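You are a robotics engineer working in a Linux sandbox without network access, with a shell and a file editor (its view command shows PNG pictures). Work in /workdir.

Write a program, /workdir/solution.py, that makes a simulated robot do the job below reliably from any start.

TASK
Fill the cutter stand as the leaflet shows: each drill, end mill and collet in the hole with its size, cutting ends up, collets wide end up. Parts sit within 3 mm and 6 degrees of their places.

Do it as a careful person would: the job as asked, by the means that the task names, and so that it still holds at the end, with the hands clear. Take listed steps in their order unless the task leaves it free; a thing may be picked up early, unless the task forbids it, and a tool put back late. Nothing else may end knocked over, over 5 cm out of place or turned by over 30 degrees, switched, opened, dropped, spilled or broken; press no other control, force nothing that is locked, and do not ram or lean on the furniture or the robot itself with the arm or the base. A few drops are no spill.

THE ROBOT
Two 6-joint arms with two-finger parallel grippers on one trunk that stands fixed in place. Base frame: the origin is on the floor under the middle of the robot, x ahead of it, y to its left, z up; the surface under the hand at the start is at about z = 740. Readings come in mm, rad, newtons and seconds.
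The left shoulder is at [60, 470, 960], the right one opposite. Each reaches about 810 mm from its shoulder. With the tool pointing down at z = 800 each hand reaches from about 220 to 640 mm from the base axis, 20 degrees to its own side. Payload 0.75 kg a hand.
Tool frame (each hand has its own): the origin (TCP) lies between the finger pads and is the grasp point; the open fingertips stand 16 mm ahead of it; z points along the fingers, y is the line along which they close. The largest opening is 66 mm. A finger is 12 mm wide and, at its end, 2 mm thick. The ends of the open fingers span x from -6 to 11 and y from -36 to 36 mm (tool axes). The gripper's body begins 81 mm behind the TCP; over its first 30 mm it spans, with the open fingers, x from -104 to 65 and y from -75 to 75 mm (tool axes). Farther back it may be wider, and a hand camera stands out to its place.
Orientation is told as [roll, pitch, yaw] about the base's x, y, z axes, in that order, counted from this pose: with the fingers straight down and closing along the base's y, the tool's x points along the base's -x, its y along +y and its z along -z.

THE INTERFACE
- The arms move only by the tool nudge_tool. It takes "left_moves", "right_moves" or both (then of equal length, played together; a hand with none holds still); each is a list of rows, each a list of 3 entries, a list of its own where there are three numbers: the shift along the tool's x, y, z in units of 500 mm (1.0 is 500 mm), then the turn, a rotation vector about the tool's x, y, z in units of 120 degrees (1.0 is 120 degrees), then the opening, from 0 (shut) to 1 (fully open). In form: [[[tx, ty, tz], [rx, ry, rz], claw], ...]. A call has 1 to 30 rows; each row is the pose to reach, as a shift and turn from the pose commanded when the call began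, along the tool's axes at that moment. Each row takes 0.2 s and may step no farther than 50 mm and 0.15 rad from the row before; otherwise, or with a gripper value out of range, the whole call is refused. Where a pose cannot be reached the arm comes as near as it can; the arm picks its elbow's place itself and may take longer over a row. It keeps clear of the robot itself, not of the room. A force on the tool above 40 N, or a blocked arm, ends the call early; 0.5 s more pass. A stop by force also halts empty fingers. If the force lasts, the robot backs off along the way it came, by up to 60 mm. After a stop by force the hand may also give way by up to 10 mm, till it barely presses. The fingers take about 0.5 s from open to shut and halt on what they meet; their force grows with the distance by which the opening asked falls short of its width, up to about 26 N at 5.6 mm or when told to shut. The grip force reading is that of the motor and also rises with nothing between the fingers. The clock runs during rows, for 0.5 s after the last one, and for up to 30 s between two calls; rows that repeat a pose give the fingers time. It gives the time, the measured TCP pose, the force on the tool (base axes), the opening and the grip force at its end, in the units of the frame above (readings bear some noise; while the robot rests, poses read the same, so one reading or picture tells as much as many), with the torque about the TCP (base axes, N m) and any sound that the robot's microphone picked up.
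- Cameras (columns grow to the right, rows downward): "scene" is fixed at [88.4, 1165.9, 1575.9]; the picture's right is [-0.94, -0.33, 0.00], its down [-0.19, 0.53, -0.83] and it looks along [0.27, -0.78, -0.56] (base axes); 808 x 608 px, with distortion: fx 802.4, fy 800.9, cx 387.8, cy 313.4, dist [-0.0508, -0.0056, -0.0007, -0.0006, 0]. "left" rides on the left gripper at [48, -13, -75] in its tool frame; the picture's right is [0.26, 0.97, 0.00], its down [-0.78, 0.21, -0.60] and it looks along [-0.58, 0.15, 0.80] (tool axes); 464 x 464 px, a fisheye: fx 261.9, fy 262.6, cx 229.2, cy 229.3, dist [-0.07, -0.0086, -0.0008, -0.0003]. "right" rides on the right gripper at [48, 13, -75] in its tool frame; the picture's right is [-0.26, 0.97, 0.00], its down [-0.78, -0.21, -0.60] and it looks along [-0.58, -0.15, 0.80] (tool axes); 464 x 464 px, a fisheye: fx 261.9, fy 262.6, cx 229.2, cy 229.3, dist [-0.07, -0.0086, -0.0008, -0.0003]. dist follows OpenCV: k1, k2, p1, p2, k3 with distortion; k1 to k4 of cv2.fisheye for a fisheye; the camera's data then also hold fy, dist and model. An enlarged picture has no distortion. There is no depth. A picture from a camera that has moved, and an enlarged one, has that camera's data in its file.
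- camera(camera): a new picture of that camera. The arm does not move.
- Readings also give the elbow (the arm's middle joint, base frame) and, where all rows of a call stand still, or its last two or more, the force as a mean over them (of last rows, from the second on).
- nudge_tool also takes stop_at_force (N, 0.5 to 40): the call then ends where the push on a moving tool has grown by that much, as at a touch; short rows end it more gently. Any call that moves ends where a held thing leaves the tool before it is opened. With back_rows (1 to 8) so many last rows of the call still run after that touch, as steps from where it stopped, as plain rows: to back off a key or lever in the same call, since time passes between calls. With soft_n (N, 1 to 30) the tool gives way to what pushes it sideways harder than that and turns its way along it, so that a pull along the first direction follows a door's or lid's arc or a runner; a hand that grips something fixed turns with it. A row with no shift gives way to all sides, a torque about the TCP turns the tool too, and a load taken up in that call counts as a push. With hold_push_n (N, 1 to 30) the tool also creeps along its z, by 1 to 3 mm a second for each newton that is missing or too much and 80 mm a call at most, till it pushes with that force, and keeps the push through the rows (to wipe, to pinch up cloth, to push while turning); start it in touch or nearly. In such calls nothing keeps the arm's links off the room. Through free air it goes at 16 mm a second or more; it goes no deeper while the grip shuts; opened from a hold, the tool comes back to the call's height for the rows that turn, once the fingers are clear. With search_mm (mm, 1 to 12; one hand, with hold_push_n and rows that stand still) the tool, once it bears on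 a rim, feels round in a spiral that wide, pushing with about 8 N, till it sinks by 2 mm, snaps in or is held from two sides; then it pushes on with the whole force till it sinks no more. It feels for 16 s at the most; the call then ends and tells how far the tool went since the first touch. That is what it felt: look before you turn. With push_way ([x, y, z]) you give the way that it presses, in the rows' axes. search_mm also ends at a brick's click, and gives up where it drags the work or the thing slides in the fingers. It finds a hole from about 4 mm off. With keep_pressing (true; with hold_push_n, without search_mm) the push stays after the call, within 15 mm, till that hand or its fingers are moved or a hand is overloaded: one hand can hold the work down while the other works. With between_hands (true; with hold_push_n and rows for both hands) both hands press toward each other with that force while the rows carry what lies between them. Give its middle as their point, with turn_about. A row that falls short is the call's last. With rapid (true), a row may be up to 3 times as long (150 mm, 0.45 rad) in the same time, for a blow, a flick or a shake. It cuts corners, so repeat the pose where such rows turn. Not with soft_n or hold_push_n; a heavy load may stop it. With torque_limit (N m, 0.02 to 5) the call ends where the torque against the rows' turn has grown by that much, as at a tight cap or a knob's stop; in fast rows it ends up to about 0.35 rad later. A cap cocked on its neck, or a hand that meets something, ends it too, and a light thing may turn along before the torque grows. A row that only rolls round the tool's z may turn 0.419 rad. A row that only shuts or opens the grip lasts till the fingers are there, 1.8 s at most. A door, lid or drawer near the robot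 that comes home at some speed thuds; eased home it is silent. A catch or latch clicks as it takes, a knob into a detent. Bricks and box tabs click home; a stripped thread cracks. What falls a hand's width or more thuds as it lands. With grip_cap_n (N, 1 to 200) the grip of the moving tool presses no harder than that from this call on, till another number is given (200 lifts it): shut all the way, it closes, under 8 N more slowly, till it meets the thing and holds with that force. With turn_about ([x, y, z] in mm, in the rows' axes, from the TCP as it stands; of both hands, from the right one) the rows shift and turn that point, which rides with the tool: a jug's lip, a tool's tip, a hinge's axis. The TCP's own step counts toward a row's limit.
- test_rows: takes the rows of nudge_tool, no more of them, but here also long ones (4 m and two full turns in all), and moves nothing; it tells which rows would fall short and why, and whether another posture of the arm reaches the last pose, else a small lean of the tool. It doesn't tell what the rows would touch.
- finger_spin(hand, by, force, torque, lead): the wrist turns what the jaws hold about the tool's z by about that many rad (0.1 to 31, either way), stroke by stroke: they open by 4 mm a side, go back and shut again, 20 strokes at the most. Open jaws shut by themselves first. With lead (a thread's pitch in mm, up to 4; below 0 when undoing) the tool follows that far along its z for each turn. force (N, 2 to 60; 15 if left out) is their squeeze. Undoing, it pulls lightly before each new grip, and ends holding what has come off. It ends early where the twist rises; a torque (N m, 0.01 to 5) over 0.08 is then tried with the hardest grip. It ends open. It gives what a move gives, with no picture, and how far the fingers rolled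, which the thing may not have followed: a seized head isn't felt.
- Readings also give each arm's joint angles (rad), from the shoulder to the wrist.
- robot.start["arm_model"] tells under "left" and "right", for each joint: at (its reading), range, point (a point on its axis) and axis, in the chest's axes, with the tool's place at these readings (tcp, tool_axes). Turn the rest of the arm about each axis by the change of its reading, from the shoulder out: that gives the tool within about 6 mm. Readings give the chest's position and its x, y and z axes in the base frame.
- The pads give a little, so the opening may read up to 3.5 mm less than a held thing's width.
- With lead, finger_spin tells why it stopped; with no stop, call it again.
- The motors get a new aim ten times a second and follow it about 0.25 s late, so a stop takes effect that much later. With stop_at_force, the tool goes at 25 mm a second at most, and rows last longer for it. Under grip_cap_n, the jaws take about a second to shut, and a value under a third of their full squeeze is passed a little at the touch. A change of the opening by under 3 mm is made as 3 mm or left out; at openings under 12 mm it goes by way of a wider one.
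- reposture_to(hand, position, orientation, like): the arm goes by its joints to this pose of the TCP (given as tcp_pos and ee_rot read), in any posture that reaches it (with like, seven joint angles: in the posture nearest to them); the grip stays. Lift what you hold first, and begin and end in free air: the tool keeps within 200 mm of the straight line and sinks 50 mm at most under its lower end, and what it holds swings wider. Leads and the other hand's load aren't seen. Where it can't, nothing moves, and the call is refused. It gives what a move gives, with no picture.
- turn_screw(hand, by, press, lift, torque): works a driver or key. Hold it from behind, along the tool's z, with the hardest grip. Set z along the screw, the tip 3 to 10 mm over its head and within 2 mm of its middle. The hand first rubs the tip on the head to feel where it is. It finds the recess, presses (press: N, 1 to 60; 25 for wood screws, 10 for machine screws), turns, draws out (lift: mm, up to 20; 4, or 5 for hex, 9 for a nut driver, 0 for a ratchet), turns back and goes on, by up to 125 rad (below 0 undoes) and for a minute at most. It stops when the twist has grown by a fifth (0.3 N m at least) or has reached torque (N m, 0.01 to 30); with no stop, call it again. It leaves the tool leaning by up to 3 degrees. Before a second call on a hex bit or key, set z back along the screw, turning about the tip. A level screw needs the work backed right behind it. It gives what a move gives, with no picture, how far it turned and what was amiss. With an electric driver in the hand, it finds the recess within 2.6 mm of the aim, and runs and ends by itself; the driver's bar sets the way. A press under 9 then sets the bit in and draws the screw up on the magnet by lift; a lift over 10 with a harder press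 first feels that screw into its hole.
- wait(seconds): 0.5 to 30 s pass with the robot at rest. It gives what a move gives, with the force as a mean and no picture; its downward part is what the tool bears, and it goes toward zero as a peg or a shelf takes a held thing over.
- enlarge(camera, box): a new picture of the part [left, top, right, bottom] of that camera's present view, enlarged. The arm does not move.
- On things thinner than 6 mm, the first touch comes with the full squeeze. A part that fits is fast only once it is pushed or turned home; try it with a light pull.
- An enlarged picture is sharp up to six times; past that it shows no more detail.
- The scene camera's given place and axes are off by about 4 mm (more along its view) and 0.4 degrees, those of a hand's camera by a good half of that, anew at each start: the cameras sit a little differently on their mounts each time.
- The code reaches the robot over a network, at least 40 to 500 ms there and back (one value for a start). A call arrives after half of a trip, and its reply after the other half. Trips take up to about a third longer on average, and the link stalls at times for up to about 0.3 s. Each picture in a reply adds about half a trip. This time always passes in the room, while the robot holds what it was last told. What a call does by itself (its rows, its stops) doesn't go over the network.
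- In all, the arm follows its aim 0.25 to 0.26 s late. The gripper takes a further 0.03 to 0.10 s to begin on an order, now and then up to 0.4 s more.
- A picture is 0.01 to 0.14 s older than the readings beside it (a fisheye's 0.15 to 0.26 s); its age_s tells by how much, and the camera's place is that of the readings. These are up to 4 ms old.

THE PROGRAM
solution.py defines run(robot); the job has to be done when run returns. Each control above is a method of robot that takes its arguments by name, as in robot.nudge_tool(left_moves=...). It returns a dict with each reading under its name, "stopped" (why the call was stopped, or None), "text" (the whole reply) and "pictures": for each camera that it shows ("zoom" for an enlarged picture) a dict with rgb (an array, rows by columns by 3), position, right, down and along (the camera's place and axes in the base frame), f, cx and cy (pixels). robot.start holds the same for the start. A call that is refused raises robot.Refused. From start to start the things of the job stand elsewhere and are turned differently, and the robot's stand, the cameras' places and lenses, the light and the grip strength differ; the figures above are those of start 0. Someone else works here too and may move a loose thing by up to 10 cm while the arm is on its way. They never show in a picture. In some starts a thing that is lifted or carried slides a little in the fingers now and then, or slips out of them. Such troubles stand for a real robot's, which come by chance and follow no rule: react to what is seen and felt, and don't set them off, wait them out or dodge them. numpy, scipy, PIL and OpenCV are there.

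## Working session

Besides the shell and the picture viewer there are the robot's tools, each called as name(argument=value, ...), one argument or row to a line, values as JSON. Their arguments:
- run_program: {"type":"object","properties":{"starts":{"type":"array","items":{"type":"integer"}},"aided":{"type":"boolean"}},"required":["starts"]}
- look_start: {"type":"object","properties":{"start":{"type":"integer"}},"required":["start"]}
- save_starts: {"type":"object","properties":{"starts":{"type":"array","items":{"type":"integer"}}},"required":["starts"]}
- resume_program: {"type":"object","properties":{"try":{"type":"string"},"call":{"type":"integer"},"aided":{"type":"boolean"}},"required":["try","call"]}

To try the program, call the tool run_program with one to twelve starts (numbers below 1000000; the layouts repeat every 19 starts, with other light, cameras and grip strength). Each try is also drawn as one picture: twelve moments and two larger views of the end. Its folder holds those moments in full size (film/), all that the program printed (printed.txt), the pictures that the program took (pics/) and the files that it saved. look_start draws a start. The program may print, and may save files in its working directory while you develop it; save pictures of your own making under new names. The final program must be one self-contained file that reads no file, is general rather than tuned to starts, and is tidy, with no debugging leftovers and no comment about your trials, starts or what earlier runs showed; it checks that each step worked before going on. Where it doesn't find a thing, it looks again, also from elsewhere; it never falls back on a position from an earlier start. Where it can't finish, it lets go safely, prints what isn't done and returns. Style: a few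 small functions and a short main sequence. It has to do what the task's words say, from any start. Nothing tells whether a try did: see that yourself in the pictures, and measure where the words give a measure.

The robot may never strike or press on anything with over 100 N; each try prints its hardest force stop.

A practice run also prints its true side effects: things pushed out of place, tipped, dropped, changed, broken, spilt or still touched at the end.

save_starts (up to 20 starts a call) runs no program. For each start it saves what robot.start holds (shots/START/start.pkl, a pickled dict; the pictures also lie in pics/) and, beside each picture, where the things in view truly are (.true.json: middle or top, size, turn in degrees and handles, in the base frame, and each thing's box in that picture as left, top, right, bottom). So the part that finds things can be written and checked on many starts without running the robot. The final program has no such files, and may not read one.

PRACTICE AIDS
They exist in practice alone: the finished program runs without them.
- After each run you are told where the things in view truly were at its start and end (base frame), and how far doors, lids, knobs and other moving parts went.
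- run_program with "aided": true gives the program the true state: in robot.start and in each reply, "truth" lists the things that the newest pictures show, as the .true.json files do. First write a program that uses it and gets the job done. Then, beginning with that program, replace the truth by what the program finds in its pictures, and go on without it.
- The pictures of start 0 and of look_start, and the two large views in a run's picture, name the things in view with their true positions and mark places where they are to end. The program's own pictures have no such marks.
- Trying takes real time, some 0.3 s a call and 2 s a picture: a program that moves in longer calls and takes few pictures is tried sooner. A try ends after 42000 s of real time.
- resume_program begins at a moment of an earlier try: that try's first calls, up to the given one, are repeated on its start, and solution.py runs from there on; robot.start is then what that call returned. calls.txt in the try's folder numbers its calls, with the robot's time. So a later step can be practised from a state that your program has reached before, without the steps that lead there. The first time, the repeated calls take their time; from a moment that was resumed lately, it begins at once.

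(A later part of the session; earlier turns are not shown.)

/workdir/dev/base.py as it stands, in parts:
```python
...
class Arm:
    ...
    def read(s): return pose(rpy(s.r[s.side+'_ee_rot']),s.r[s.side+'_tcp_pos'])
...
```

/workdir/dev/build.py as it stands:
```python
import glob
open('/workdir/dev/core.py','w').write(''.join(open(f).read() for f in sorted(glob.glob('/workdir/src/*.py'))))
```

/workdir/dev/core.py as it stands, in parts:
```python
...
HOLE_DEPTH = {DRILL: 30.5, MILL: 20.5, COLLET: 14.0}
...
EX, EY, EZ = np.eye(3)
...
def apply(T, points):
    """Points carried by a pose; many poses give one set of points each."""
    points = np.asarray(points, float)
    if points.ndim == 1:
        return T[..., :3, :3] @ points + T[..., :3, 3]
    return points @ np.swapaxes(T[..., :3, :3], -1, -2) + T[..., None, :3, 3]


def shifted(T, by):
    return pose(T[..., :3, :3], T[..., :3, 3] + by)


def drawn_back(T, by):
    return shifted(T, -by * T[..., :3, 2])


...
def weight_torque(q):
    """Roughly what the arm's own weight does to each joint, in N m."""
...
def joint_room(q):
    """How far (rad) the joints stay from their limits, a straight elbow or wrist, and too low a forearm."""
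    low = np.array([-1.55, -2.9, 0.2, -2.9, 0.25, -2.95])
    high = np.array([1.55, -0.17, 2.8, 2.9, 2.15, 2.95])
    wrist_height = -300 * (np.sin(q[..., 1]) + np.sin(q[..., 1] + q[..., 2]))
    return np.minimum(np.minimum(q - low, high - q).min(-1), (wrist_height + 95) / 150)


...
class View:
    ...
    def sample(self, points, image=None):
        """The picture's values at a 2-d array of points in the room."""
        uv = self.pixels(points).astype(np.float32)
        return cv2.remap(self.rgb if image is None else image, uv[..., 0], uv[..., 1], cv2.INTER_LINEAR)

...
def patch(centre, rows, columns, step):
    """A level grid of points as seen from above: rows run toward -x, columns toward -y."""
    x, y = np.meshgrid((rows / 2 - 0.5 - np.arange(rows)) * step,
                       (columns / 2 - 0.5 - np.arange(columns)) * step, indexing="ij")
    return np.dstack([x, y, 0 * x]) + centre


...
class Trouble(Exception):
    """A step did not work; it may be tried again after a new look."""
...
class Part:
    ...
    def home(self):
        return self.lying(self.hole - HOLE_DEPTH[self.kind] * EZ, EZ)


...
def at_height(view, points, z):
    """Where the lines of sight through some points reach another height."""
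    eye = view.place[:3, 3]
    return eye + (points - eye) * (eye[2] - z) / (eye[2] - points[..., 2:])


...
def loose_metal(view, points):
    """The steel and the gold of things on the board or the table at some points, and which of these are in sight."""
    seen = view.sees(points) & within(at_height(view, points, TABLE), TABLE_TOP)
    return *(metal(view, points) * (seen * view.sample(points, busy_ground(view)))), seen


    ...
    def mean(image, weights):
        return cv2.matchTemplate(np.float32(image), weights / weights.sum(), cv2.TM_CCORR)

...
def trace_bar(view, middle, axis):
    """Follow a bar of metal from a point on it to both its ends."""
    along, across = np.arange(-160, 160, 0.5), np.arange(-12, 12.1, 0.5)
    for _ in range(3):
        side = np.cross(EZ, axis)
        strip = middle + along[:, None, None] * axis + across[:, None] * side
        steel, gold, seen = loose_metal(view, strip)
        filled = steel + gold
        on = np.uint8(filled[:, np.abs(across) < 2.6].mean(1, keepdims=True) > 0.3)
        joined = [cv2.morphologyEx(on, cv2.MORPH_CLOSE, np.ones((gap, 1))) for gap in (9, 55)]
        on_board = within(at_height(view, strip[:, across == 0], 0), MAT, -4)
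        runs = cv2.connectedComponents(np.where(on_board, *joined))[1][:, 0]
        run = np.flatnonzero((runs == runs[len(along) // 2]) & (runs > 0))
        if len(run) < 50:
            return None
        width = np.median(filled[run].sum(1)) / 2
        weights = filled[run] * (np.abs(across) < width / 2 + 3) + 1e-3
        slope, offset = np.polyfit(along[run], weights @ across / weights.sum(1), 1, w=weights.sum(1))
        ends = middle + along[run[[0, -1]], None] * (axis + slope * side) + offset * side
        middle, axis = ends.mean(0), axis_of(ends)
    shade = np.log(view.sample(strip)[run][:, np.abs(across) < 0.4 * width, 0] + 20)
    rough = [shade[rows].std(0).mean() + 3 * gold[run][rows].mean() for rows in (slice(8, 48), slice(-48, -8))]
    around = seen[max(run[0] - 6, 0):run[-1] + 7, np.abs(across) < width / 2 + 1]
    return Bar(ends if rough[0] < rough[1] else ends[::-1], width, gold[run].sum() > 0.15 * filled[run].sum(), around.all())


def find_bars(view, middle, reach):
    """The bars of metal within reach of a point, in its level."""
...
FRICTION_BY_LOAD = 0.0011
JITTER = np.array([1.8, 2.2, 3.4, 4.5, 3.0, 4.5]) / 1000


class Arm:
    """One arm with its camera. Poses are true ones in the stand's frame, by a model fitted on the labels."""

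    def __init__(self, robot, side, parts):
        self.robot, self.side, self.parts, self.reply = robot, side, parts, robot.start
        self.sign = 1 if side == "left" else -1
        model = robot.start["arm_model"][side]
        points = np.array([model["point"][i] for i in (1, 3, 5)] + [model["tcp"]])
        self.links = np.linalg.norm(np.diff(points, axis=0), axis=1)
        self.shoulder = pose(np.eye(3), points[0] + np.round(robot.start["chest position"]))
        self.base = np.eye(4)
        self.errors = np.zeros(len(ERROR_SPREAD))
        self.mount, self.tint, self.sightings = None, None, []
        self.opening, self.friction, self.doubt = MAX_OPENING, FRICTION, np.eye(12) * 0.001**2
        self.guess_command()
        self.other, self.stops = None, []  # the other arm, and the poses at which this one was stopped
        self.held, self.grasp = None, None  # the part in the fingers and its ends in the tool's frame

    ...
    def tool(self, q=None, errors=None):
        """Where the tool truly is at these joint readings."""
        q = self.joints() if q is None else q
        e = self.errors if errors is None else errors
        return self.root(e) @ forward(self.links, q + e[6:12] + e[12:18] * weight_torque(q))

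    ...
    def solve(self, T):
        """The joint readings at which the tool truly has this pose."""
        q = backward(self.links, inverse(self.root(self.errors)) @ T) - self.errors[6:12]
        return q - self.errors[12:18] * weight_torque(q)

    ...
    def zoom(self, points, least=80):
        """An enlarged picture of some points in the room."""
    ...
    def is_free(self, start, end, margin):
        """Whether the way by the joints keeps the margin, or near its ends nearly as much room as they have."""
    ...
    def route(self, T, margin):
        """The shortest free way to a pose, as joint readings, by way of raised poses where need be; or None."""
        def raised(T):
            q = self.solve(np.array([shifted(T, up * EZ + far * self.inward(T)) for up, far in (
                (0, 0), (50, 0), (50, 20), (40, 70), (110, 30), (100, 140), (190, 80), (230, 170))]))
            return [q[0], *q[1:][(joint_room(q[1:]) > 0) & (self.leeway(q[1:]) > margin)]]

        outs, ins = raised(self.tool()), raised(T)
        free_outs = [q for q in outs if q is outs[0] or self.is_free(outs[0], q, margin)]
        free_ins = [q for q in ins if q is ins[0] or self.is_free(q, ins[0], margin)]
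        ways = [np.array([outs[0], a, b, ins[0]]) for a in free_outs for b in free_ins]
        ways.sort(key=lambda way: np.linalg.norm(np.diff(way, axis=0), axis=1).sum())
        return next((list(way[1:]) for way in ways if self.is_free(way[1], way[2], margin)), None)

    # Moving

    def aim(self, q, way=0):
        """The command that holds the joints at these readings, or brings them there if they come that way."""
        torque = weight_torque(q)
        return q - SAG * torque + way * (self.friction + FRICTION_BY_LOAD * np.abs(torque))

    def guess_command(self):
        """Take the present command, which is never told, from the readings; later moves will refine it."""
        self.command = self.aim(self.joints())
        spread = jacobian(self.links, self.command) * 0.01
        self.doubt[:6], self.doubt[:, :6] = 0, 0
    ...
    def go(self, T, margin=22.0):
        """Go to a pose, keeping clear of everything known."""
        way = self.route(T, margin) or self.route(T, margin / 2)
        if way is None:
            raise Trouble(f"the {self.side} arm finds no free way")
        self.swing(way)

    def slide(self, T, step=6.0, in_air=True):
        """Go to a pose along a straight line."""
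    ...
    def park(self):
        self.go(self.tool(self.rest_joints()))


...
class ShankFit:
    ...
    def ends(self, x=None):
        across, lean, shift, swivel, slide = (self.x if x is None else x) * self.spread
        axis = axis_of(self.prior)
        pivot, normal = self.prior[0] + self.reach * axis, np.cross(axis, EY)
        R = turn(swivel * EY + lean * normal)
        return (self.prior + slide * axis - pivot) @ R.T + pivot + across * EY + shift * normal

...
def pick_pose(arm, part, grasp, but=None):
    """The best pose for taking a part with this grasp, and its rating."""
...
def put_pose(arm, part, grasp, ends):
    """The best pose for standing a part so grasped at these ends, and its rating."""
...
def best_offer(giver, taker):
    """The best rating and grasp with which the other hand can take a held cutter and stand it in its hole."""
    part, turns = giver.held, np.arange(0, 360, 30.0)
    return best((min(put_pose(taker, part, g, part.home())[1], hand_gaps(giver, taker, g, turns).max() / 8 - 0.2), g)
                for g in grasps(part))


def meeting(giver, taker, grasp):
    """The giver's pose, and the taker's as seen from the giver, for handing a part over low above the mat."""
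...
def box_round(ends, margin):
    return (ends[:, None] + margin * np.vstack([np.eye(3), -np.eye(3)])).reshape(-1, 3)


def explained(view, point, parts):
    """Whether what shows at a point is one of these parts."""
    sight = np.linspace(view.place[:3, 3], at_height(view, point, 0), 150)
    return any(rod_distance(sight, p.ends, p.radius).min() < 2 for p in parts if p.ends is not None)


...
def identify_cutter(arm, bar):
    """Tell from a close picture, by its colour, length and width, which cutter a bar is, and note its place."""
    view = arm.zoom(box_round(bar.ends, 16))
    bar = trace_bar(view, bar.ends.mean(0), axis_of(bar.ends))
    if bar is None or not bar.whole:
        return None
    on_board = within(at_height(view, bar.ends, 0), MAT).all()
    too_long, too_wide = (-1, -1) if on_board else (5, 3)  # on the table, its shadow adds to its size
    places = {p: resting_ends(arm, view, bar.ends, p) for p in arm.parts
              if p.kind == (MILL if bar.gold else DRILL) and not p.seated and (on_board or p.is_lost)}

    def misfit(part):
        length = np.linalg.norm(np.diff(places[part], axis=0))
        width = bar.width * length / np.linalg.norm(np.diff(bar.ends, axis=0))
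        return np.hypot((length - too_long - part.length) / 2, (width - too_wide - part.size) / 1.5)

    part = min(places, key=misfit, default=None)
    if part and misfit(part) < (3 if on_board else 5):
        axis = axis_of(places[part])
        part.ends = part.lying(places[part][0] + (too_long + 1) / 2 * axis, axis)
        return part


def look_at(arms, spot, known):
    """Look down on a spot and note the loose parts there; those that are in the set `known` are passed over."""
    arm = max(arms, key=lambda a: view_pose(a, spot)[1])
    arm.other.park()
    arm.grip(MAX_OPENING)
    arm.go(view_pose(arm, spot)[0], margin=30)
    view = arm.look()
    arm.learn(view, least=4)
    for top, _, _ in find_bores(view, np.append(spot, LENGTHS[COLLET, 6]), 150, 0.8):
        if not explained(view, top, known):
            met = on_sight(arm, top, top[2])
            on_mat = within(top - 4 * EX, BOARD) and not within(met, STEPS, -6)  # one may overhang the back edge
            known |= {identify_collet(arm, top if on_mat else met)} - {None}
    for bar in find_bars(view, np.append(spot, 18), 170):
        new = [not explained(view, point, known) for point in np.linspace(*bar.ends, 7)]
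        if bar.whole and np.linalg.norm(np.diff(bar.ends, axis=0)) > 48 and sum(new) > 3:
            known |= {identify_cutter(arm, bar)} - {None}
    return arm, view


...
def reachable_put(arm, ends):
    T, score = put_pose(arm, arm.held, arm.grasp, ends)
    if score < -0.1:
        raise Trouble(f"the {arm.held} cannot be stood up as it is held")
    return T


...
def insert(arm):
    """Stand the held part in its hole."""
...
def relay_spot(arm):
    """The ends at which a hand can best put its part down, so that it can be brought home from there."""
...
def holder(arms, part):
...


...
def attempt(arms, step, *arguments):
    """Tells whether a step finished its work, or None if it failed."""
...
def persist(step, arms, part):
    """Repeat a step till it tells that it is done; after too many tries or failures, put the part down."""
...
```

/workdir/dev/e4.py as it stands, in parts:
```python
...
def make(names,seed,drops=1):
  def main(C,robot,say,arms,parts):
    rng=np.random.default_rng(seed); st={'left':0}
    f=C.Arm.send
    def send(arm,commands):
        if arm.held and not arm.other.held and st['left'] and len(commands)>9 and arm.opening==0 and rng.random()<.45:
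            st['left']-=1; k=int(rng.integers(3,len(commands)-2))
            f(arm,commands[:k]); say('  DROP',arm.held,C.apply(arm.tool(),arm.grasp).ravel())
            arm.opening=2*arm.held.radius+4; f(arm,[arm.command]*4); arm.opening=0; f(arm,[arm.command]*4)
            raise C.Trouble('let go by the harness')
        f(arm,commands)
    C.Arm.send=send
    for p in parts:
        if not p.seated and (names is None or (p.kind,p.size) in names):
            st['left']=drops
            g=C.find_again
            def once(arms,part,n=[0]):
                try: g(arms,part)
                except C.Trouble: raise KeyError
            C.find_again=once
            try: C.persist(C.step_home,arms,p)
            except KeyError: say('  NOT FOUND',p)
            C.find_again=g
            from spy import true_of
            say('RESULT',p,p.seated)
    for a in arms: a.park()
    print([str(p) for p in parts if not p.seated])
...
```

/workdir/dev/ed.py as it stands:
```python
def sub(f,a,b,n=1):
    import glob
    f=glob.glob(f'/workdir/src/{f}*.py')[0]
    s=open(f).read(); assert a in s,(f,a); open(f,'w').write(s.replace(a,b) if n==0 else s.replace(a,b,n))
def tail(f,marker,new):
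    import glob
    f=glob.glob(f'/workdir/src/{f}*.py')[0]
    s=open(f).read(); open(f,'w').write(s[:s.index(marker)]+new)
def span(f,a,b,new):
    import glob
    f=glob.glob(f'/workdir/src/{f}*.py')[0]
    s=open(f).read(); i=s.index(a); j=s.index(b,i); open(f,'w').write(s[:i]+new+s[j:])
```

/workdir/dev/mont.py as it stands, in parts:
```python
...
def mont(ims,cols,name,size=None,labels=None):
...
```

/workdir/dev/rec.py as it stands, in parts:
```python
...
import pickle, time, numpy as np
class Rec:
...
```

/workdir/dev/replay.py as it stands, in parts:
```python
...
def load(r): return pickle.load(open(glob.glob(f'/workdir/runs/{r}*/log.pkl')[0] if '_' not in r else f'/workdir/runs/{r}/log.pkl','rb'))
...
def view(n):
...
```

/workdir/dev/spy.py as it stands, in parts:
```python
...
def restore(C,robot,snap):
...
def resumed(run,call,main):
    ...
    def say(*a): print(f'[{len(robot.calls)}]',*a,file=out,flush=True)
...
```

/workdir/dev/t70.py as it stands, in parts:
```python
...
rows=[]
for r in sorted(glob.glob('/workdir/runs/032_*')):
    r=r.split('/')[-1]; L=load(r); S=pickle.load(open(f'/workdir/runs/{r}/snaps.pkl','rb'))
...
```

```bash
cd /workdir; cat > dev/e9.py <<'EOF'
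"""Practice harness: the last-resort put-down, then the way home."""
def make(names):
  def main(C,robot,say,arms,parts):
    P={(p.kind,p.size):p for p in parts}
    for name,steps in names:
        p=P[name]
        for _ in range(8):
            if not C.holder(arms,p): C.attempt(arms,C.step_home,arms,p)
        if steps: C.attempt(arms,C.step_home,arms,p)
        a=C.holder(arms,p)
        if a:
            r=C.attempt(arms,C.leave_on_mat,a); say('LEFT',r,p,C.apply(C.drawn_back(a.tool(),-35),a.grasp).ravel())
        C.persist(C.step_home,arms,p); say('RESULT',p,p.seated); print(p,p.seated)
    for a in arms: a.park()
  return main
EOF
cat > solution.py <<'EOF'
import sys; sys.path.insert(0,'/workdir/dev')
from spy import resumed
import e9,importlib; importlib.reload(e9)
d,m,c='drill','end mill','collet'
run=resumed('034_start140',121,e9.make([((d,9),0),((d,12),1),((m,16),1),((m,6),1),((m,10),0),((c,6),0),((c,16),0)]))
EOF
```

```text
(no output)
```

resume_program(
  try="034_start140",
  call=121,
  aided=true,
)

```text
start 140: the program ran to its end; ended at 1460 s after 564 calls; force stops 0; side effects: none; picture: runs/042_start140/film.png
truly, at the start (base frame, mm): six millimetre collet middle [420.0, -353.0, 771.0], turned -171.0 degrees; eight millimetre collet middle [445.0, -245.0, 771.0], turned -90.0 degrees; ten millimetre collet middle [474.0, -192.0, 771.0], turned -127.0 degrees; twelve millimetre collet middle [445.0, -310.0, 771.0], turned -90.0 degrees; fourteen millimetre collet middle [384.0, -89.0, 771.0], turned -21.0 degrees; sixteen millimetre collet middle [371.0, -356.0, 771.0], turned -165.0 degrees; six millimetre end mill middle [548.0, -193.0, 770.0], turned -90.0 degrees; eight millimetre end mill middle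 [548.0, -353.0, 772.0], turned -90.0 degrees; ten millimetre end mill middle [548.0, -273.0, 773.0], turned -90.0 degrees; twelve millimetre end mill middle [548.0, -153.0, 774.0], turned -90.0 degrees; fourteen millimetre end mill middle [548.0, -313.0, 776.0], turned -90.0 degrees; sixteen millimetre end mill middle [548.0, -233.0, 777.0], turned -90.0 degrees; six millimetre jobber drill middle [464.0, 383.0, 770.0], turned -90.0 degrees; seven millimetre jobber drill middle [469.0, 243.0, 771.0], turned -90.0 degrees; eight millimetre jobber drill middle [472.0, 313.0, 772.0], turned -90.0 degrees; nine millimetre jobber drill middle [474.0, 418.0, 772.0], turned -90.0 degrees
truly, at the end (base frame, mm): six millimetre collet middle [467.0, 135.0, 779.0], turned 78.0 degrees; eight millimetre collet middle [445.0, -245.0, 771.0], turned -90.0 degrees; ten millimetre collet middle [474.0, -192.0, 771.0], turned -127.0 degrees; twelve millimetre collet middle [445.0, -310.0, 771.0], turned -90.0 degrees; fourteen millimetre collet middle [384.0, -89.0, 771.0], turned -21.0 degrees; sixteen millimetre collet middle [467.0, -75.0, 779.0], turned -136.0 degrees; six millimetre end mill middle [369.0, 118.0, 757.0], turned 0.0 degrees; eight millimetre end mill middle [548.0, -353.0, 772.0], turned -90.0 degrees; ten millimetre end mill middle [517.0, 51.0, 806.0], turned 159.0 degrees; twelve millimetre end mill middle [548.0, -153.0, 774.0], turned -90.0 degrees; fourteen millimetre end mill middle [548.0, -313.0, 776.0], turned -90.0 degrees; sixteen millimetre end mill middle [517.0, -75.0, 816.0], turned -150.0 degrees; six millimetre jobber drill middle [464.0, 383.0, 770.0], turned -90.0 degrees; seven millimetre jobber drill middle [469.0, 243.0, 771.0], turned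 -90.0 degrees; eight millimetre jobber drill middle [472.0, 313.0, 772.0], turned -90.0 degrees; nine millimetre jobber drill middle [567.0, 30.0, 836.0], turned -152.0 degrees
9 mm drill True
Trouble: the right arm finds no free way
Trouble: the right arm finds no free way
Trouble: the right arm finds no free way
Trouble: the right arm finds no free way
Trouble: the right arm finds no free way
Trouble: the right arm finds no free way
12 mm drill True
16 mm end mill True
6 mm end mill False
10 mm end mill True
6 mm collet True
16 mm collet True
```

```bash
cd /workdir; r=$(ls -d runs/* | tail -1); echo $r; grep "LEFT\|RESULT\|PRINT\|take\|!!\|Error" $r/out.txt | cut -c1-140
```

```text
runs/042_start140
[1] take l 9 mm drill [-98.2 388.5  18.2  26.8 388.5  18.2] 70/28/5
[16] LEFT False 9 mm drill [-112.   124.1   12.5 -166.3   11.5   16.4]
[24] take l 9 mm drill [-108.7  123.5    4.5 -163.6   11.2    4.5] 72/20/14
[50] RESULT 9 mm drill True
[50] take l 12 mm drill [-104.3  319.1   20.3   46.7  319.    20.3] 70/24/5
[74] take r 12 mm drill [  57.  -111.    19.5   57.  -111.   170.5] 70/36/5
[77] PRINT Trouble: the right arm finds no free way
[79] take r 12 mm drill [  57.  -111.    19.5   57.  -111.   170.5] 70/36/5
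[81] PRINT Trouble: the right arm finds no free way
[83] take r 12 mm drill [  57.  -111.    19.5   57.  -111.   170.5] 70/36/5
[85] PRINT Trouble: the right arm finds no free way
[87] take r 12 mm drill [  57.  -111.    19.5   57.  -111.   170.5] 70/36/5
[89] PRINT Trouble: the right arm finds no free way
[91] take r 12 mm drill [  57.  -111.    19.5   57.  -111.   170.5] 70/36/5
[92] PRINT Trouble: the right arm finds no free way
[94] take r 12 mm drill [  57.  -111.    19.5   57.  -111.   170.5] 70/36/5
[95] PRINT Trouble: the right arm finds no free way
[97] RESULT 12 mm drill True
[97] take r 16 mm end mill [  -6.9 -261.8   23.1   85.  -263.6   23.1] 47/-0/8
[122] LEFT False 16 mm end mill [-108.1  134.9   12.3 -148.1   52.2   15.9]
[130] take l 16 mm end mill [-105.5  138.8    8.  -145.3   55.9    8. ] 43/-0/11
[167] RESULT 16 mm end mill True
[167] take r 6 mm end mill [  11.5 -222.3   16.    68.5 -223.2   16. ] 28/-0/8
[197] LEFT False 6 mm end mill [-139.2  113.4    2.4 -139.3   57.7   14.7]
[378] RESULT 6 mm end mill False
[378] take r 10 mm end mill [   5.1 -303.9   18.9   77.1 -302.8   18.9] 35/-10/8
[391] LEFT False 10 mm end mill [-143.7  -26.6    4.5 -143.2  -98.3   10.8]
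[431] take l 10 mm end mill [-141.9  -24.4    5.  -140.5  -96.4    5. ] 33/-0/14
[468] RESULT 10 mm end mill True
[468] take r 6 mm collet [ -88.8 -382.9    0.   -88.8 -382.9   34. ] 31/80/5
[482] LEFT False 6 mm collet [-115.5  -73.     5.2 -139.9  -62.3   26.3]
[489] take l 6 mm collet [-110.5  -59.8    9.4 -139.3  -42.4   14.2] 26/36/11
[514] RESULT 6 mm collet True
[514] take r 16 mm collet [-137.8 -386.     0.  -137.8 -386.    34. ] 31/50/5
[532] LEFT False 16 mm collet [-138.6  -28.4    8.8 -138.8  -60.4   20.2]
[540] take r 16 mm collet [-137.   -28.6    9.4 -137.7  -62.3   14.1] 26/36/11
[562] RESULT 16 mm collet True
```

```bash
cd /workdir; awk -F'[][]' '$2>=197 && $2<=260' runs/042_start140/out.txt | cut -c1-150 | head -30; cd dev; python3 - <<'EOF'
from replay import *
L=load('042_start140')
print([n['call'] for n in L['notes'] if n['tag']=='view' and 197<n['call']<230])
EOF
```

```text
[197] LEFT False 6 mm end mill [-139.2  113.4    2.4 -139.3   57.7   14.7]
[197] look [-140.    87.3]
[202]   cutter 10 mm drill [-98.3 178.8  33.7 178.8] True dL -0.4 dw -1.1
[202] look [-110.  100.]
[207]   cutter 7 mm drill [-93. 212.  10. 213.] True dL -1.5 dw -0.2 err [-0.7 -0.9  0.3] dtilt 0
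[207] look [-85. 150.]
[213]   cutter 11 mm drill [-100.   248.3   37.5  249.3] True dL -1.8 dw -0.7
[213] look [-140.    87.3]
[218]   cutter 10 mm drill [-98.2 178.6  33.3 179.3] True dL -0.4 dw -1.0
[218] look [-110.  100.]
[223]   cutter 7 mm drill [-92.5 212.1   7.  213.3] True dL -1.5 dw -0.3 err [-0.7 -1.   0.3] dtilt 0
[223] look [-85. 150.]
[228]   cutter 11 mm drill [-100.2  248.3   36.8  249.3] True dL -1.8 dw -0.6
[228] look [-85. -20.]
[233]   collet 14 mm collet [-125.8 -118.4] [(np.float64(14.1), 0.97)] err [ 0.2 -0.9  0. ] dtilt 0
[233] look [-110.  -70.]
[239]   cutter 12 mm end mill [  -1.3 -186.3   81.2 -183.6] True dL -0.2 dw -0.3 err [-3.   0.6 -0.3] dtilt 0
[239] look [-40. 230.]
[245]   cutter 6 mm drill [-90.7 352.3   2.2 351.9] True dL -0.9 dw -0.3 err [-0.1 -0.9 -0. ] dtilt 0
[246]   cutter 8 mm drill [-97.2 282.9  17.7 283.2] True dL -1.3 dw -0.4 err [ 0.7 -0.7  0.5] dtilt 0
[246] look [ 50. 100.]
[251] look [-110.  300.]
[256]   cutter None [-16.  227.2 -15.2 168.7] None
[256] look [ 75. 150.]
[201, 202, 206, 207, 212, 213, 217, 218, 222, 223, 227, 228]
```

```bash
cd /workdir/dev; cat > t85.py <<'EOF'
from replay import *
L=load('042_start140'); ims=[]
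for n in L['notes']:
    if n['tag']=='view' and n['call'] in (201,206,227):
        v=view(n); c=np.array([-140,88,18.]); g=patch(c,150,150,1.)
        st,go,se=loose_metal(v,g); ims+=[v.sample(g).astype(np.uint8),np.uint8(np.dstack([go+st,st+go*.7,st]).clip(0,1)*255)]
        print(n['call'],[(b.ends[:,:2].ravel(),b.width,b.gold,b.whole) for b in find_bars(v,c,60)], trace_bar(v,at_height(v,np.array([-140,88,3.]),18),EY))
mont(ims,6,'a',(260,260))
EOF
python3 t85.py
```

```text
201 [(array([-141.78,   85.5 , -141.96,  115.5 ]), np.float32(5.8627863), np.False_, np.True_)] Bar(ends=array([[-141.78,   85.5 ,   18.  ],
       [-141.96,  115.5 ,   18.  ]]), width=np.float32(5.865824), gold=np.False_, whole=np.True_)
206 [(array([-140.77,   85.5 , -140.58,  115.5 ]), np.float32(6.117491), np.False_, np.True_), (array([-202.05,  343.01, -201.47,   92.01]), np.float32(7.5839844), np.False_, np.False_)] Bar(ends=array([[-140.77,   85.64,   18.  ],
       [-140.58,  115.64,   18.  ]]), width=np.float32(6.0987926), gold=np.False_, whole=np.True_)
227 [(array([-139.5,   88. , -138.8,  118.5]), np.float32(6.794216), np.False_, np.True_)] Bar(ends=array([[-139.49,   88.4 ,   18.  ],
       [-138.81,  118.39,   18.  ]]), width=np.float32(6.8413544), gold=np.False_, whole=np.True_)
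```

View /workdir/v/a.png

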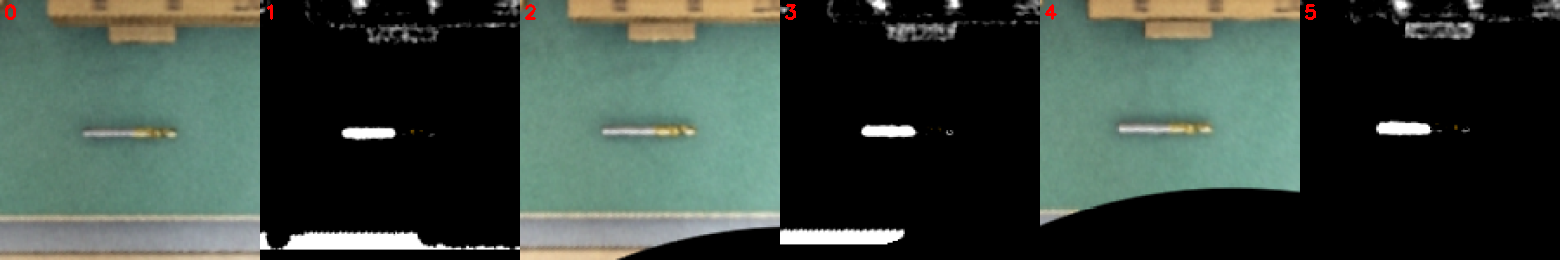

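```bash
cd /workdir/dev; cat > t86.py <<'EOF'
from replay import *
import re
for r in sorted(glob.glob('/workdir/runs/041_*'))[::2]:
    L=pickle.load(open(r+'/log.pkl','rb')); looks=[(int(m[1]),np.array(m[2].split(),float)) for m in re.finditer(r'\[(\d+)\] look \[(.*?)\]',open(r+'/out.txt').read())]
    out=[];n_=0
    for n in L['notes']:
        if n['tag']=='view' and 'model' in n['lens'] and n['ctx'][0]=='look_at':
            spot=[s for c,s in looks if c<n['call']][-1]; v=view(n); n_+=1
            later=next((m for m in L['notes'] if m['tag']=='view' and 'model' in m['lens'] and m['call']>n['call']),n)
            known=[Part(*k,e) for k,(e,s) in later['parts'].items() if e is not None]
            for b in find_bars(v,np.append(spot,18),170):
                l=np.linalg.norm(np.diff(b.ends,axis=0))
                if b.whole and l<=48 and sum(not explained(v,p,known) for p in np.linspace(*b.ends,7))>3: out.append('%d:(%.0f,%.0f) L%.0f w%.0f'%(n['call'],*b.ends.mean(0)[:2],l,b.width))
    print(r[-3:],n_,out)
EOF
python3 t86.py
```

```text
142 8 ['75:(-38,111) L33 w9']
144 10 ['103:(-59,-157) L33 w17']
146 5 []
148 6 []
150 7 ['74:(-38,110) L30 w7', '90:(-49,-345) L48 w5']
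152 6 []
```

```bash
cd /workdir/dev; cat > e_.py <<'EOF'
from ed import *
sub('56','if bar.whole and np.linalg.norm(np.diff(bar.ends, axis=0)) > 48 and sum(new) > 3:','if bar.whole and sum(new) > 3:')
sub('56','''    view = arm.zoom(box_round(bar.ends, 16))
''','''    unseen = 70 - np.linalg.norm(np.diff(bar.ends, axis=0))  # from afar, thin flutes blend into the mat
    view = arm.zoom(box_round(bar.ends, max(unseen, 16)))
''')
sub('36','if len(run) < 50:','if len(run) < 44:')
EOF
python3 e_.py && cd .. && python3 dev/build.py; cat > solution.py <<'EOF'
import sys; sys.path.insert(0,'/workdir/dev')
from spy import resumed
import e4,importlib; importlib.reload(e4)
run=resumed('041_start147',305,e4.make(None,5,1))
EOF
grep "take . 16 mm end" runs/041_start147/out.txt | head -2; grep "take . 16 mm end" runs/041_start150/out.txt | head -1; python3 - <<'EOF'
s=open('/workdir/dev/e4.py').read()
a=s.index("            g=C.find_again"); b=s.index("            from spy import true_of")
s=s[:a]+"            C.persist(C.step_home,arms,p)\n"+s[b:]
open('/workdir/dev/e4.py','w').write(s)
EOF
```

```text
[279] take r 16 mm end mill [  -5.8 -261.7   23.1   86.2 -261.7   23.1] 45/-30/8
[326] take r 16 mm end mill [  -9.2 -262.6   23.1   82.8 -263.6   23.1] 84/24/5
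```

```bash
cd /workdir; sed -i 's/,305,/,279,/' solution.py; cat solution.py
```

```text
import sys; sys.path.insert(0,'/workdir/dev')
from spy import resumed
import e4,importlib; importlib.reload(e4)
run=resumed('041_start147',279,e4.make(None,5,1))
```

resume_program(
  try="041_start147",
  call=279,
  aided=true,
)

```text
start 147: the program ran to its end; ended at 2259 s after 787 calls; force stops 0; side effects: new mill on the floor; picture: runs/043_start147/film.png
truly, at the start (base frame, mm): six millimetre collet middle [430.0, -210.0, 771.0], turned -90.0 degrees; eight millimetre collet middle [495.0, -145.0, 771.0], turned -90.0 degrees; ten millimetre collet middle [437.0, 6.0, 771.0], turned -150.0 degrees; twelve millimetre collet middle [432.0, -258.0, 771.0], turned -54.0 degrees; fourteen millimetre collet middle [495.0, -80.0, 771.0], turned -90.0 degrees; sixteen millimetre collet middle [430.0, -145.0, 771.0], turned -90.0 degrees; six millimetre end mill middle [598.0, -93.0, 770.0], turned -90.0 degrees; eight millimetre end mill middle [598.0, -253.0, 772.0], turned -90.0 degrees; ten millimetre end mill middle [598.0, -173.0, 773.0], turned -90.0 degrees; twelve millimetre end mill middle [598.0, -53.0, 774.0], turned -90.0 degrees; fourteen millimetre end mill middle [598.0, -213.0, 776.0], turned -90.0 degrees; sixteen millimetre end mill middle [598.0, -133.0, 777.0], turned -90.0 degrees; six millimetre jobber drill middle [514.0, 483.0, 770.0], turned -90.0 degrees; seven millimetre jobber drill middle [519.0, 343.0, 771.0], turned -90.0 degrees; eight millimetre jobber drill middle [522.0, 413.0, 772.0], turned -90.0 degrees; nine millimetre jobber drill middle [524.0, 518.0, 772.0], turned -90.0 degrees
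truly, at the end (base frame, mm): six millimetre collet middle [517.0, 235.0, 779.0], turned -30.0 degrees; eight millimetre collet middle [517.0, 193.0, 779.0], turned -88.0 degrees; ten millimetre collet middle [517.0, 151.0, 779.0], turned -134.0 degrees; twelve millimetre collet middle [517.0, 109.0, 779.0], turned -14.0 degrees; fourteen millimetre collet middle [517.0, 67.0, 779.0], turned -20.0 degrees; sixteen millimetre collet middle [518.0, 25.0, 779.0], turned -80.0 degrees; six millimetre end mill middle [567.0, 235.0, 798.0], turned 0.0 degrees; eight millimetre end mill middle [466.0, 23.0, 4.0], turned -112.0 degrees; ten millimetre end mill middle [567.0, 151.0, 806.0], turned 53.0 degrees; twelve millimetre end mill middle [567.0, 109.0, 811.0], turned -14.0 degrees; fourteen millimetre end mill middle [567.0, 67.0, 813.0], turned -26.0 degrees; sixteen millimetre end mill middle [567.0, 25.0, 816.0], turned -70.0 degrees; six millimetre jobber drill middle [617.0, 241.0, 820.0], turned -92.0 degrees; seven millimetre jobber drill middle [617.0, 204.0, 828.0], turned -90.0 degrees; eight millimetre jobber drill middle [617.0, 167.0, 832.0], turned -93.0 degrees; nine millimetre jobber drill middle [617.0, 130.0, 836.0], turned -90.0 degrees
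Trouble: let go by the harness
Trouble: let go by the harness
Trouble: let go by the harness
Trouble: let go by the harness
Trouble: let go by the harness
Trouble: let go by the harness
Trouble: let go by the harness
Trouble: let go by the harness
Trouble: let go by the harness
Trouble: let go by the harness
Trouble: let go by the harness
Trouble: let go by the harness
['8 mm end mill']
```

```bash
cd /workdir; r=$(ls -d runs/* | tail -1); echo $r; grep "DROP\|RESULT\|!!\|Error" $r/out.txt | cut -c1-120; grep PRINT $r/out.txt | grep -v harness | cut -c1-120
```

```text
runs/043_start147
[33]   DROP 16 mm end mill [   6.4 -106.6   28.8    6.5 -105.9  120.8]
[63] RESULT 16 mm end mill True
[72]   DROP 14 mm end mill [  -1.1 -342.8   30.8   85.9 -342.9   30.9]
[123] RESULT 14 mm end mill True
[133]   DROP 12 mm end mill [  -4.6 -182.9   25.9   78.4 -184.8   25.2]
[182] RESULT 12 mm end mill True
[192]   DROP 10 mm end mill [   6.1 -302.8   29.5   78.1 -302.6   29.8]
[240] RESULT 10 mm end mill True
[264]   DROP 8 mm end mill [-273.3  -75.    75.4 -213.4  -62.2   90.2]
[265]   !! heard: thud, thud
[445] RESULT 8 mm end mill False
[479]   DROP 6 mm end mill [  6.1 105.1  35.    6.  105.   92. ]
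[501] RESULT 6 mm end mill True
[515]   DROP 6 mm collet [-150.7  -14.7   -0.5 -150.8  -14.7   33.5]
[546] RESULT 6 mm collet True
[556]   DROP 8 mm collet [ -67.6 -275.9   22.   -67.4 -275.9   56. ]
[604] RESULT 8 mm collet True
[614]   DROP 10 mm collet [-57.4 -15.1  71.2 -57.4 -15.1 105.2]
[663] RESULT 10 mm collet True
[674]   DROP 12 mm collet [-134.6 -164.9   74.2 -134.5 -165.   108.2]
[708] RESULT 12 mm collet True
[724]   DROP 14 mm collet [-44.4 -63.2  16.4 -44.3 -63.2  50.4]
[743] RESULT 14 mm collet True
[754]   DROP 16 mm collet [-132.7 -275.6   29.  -132.7 -275.5   63. ]
[784] RESULT 16 mm collet True
```

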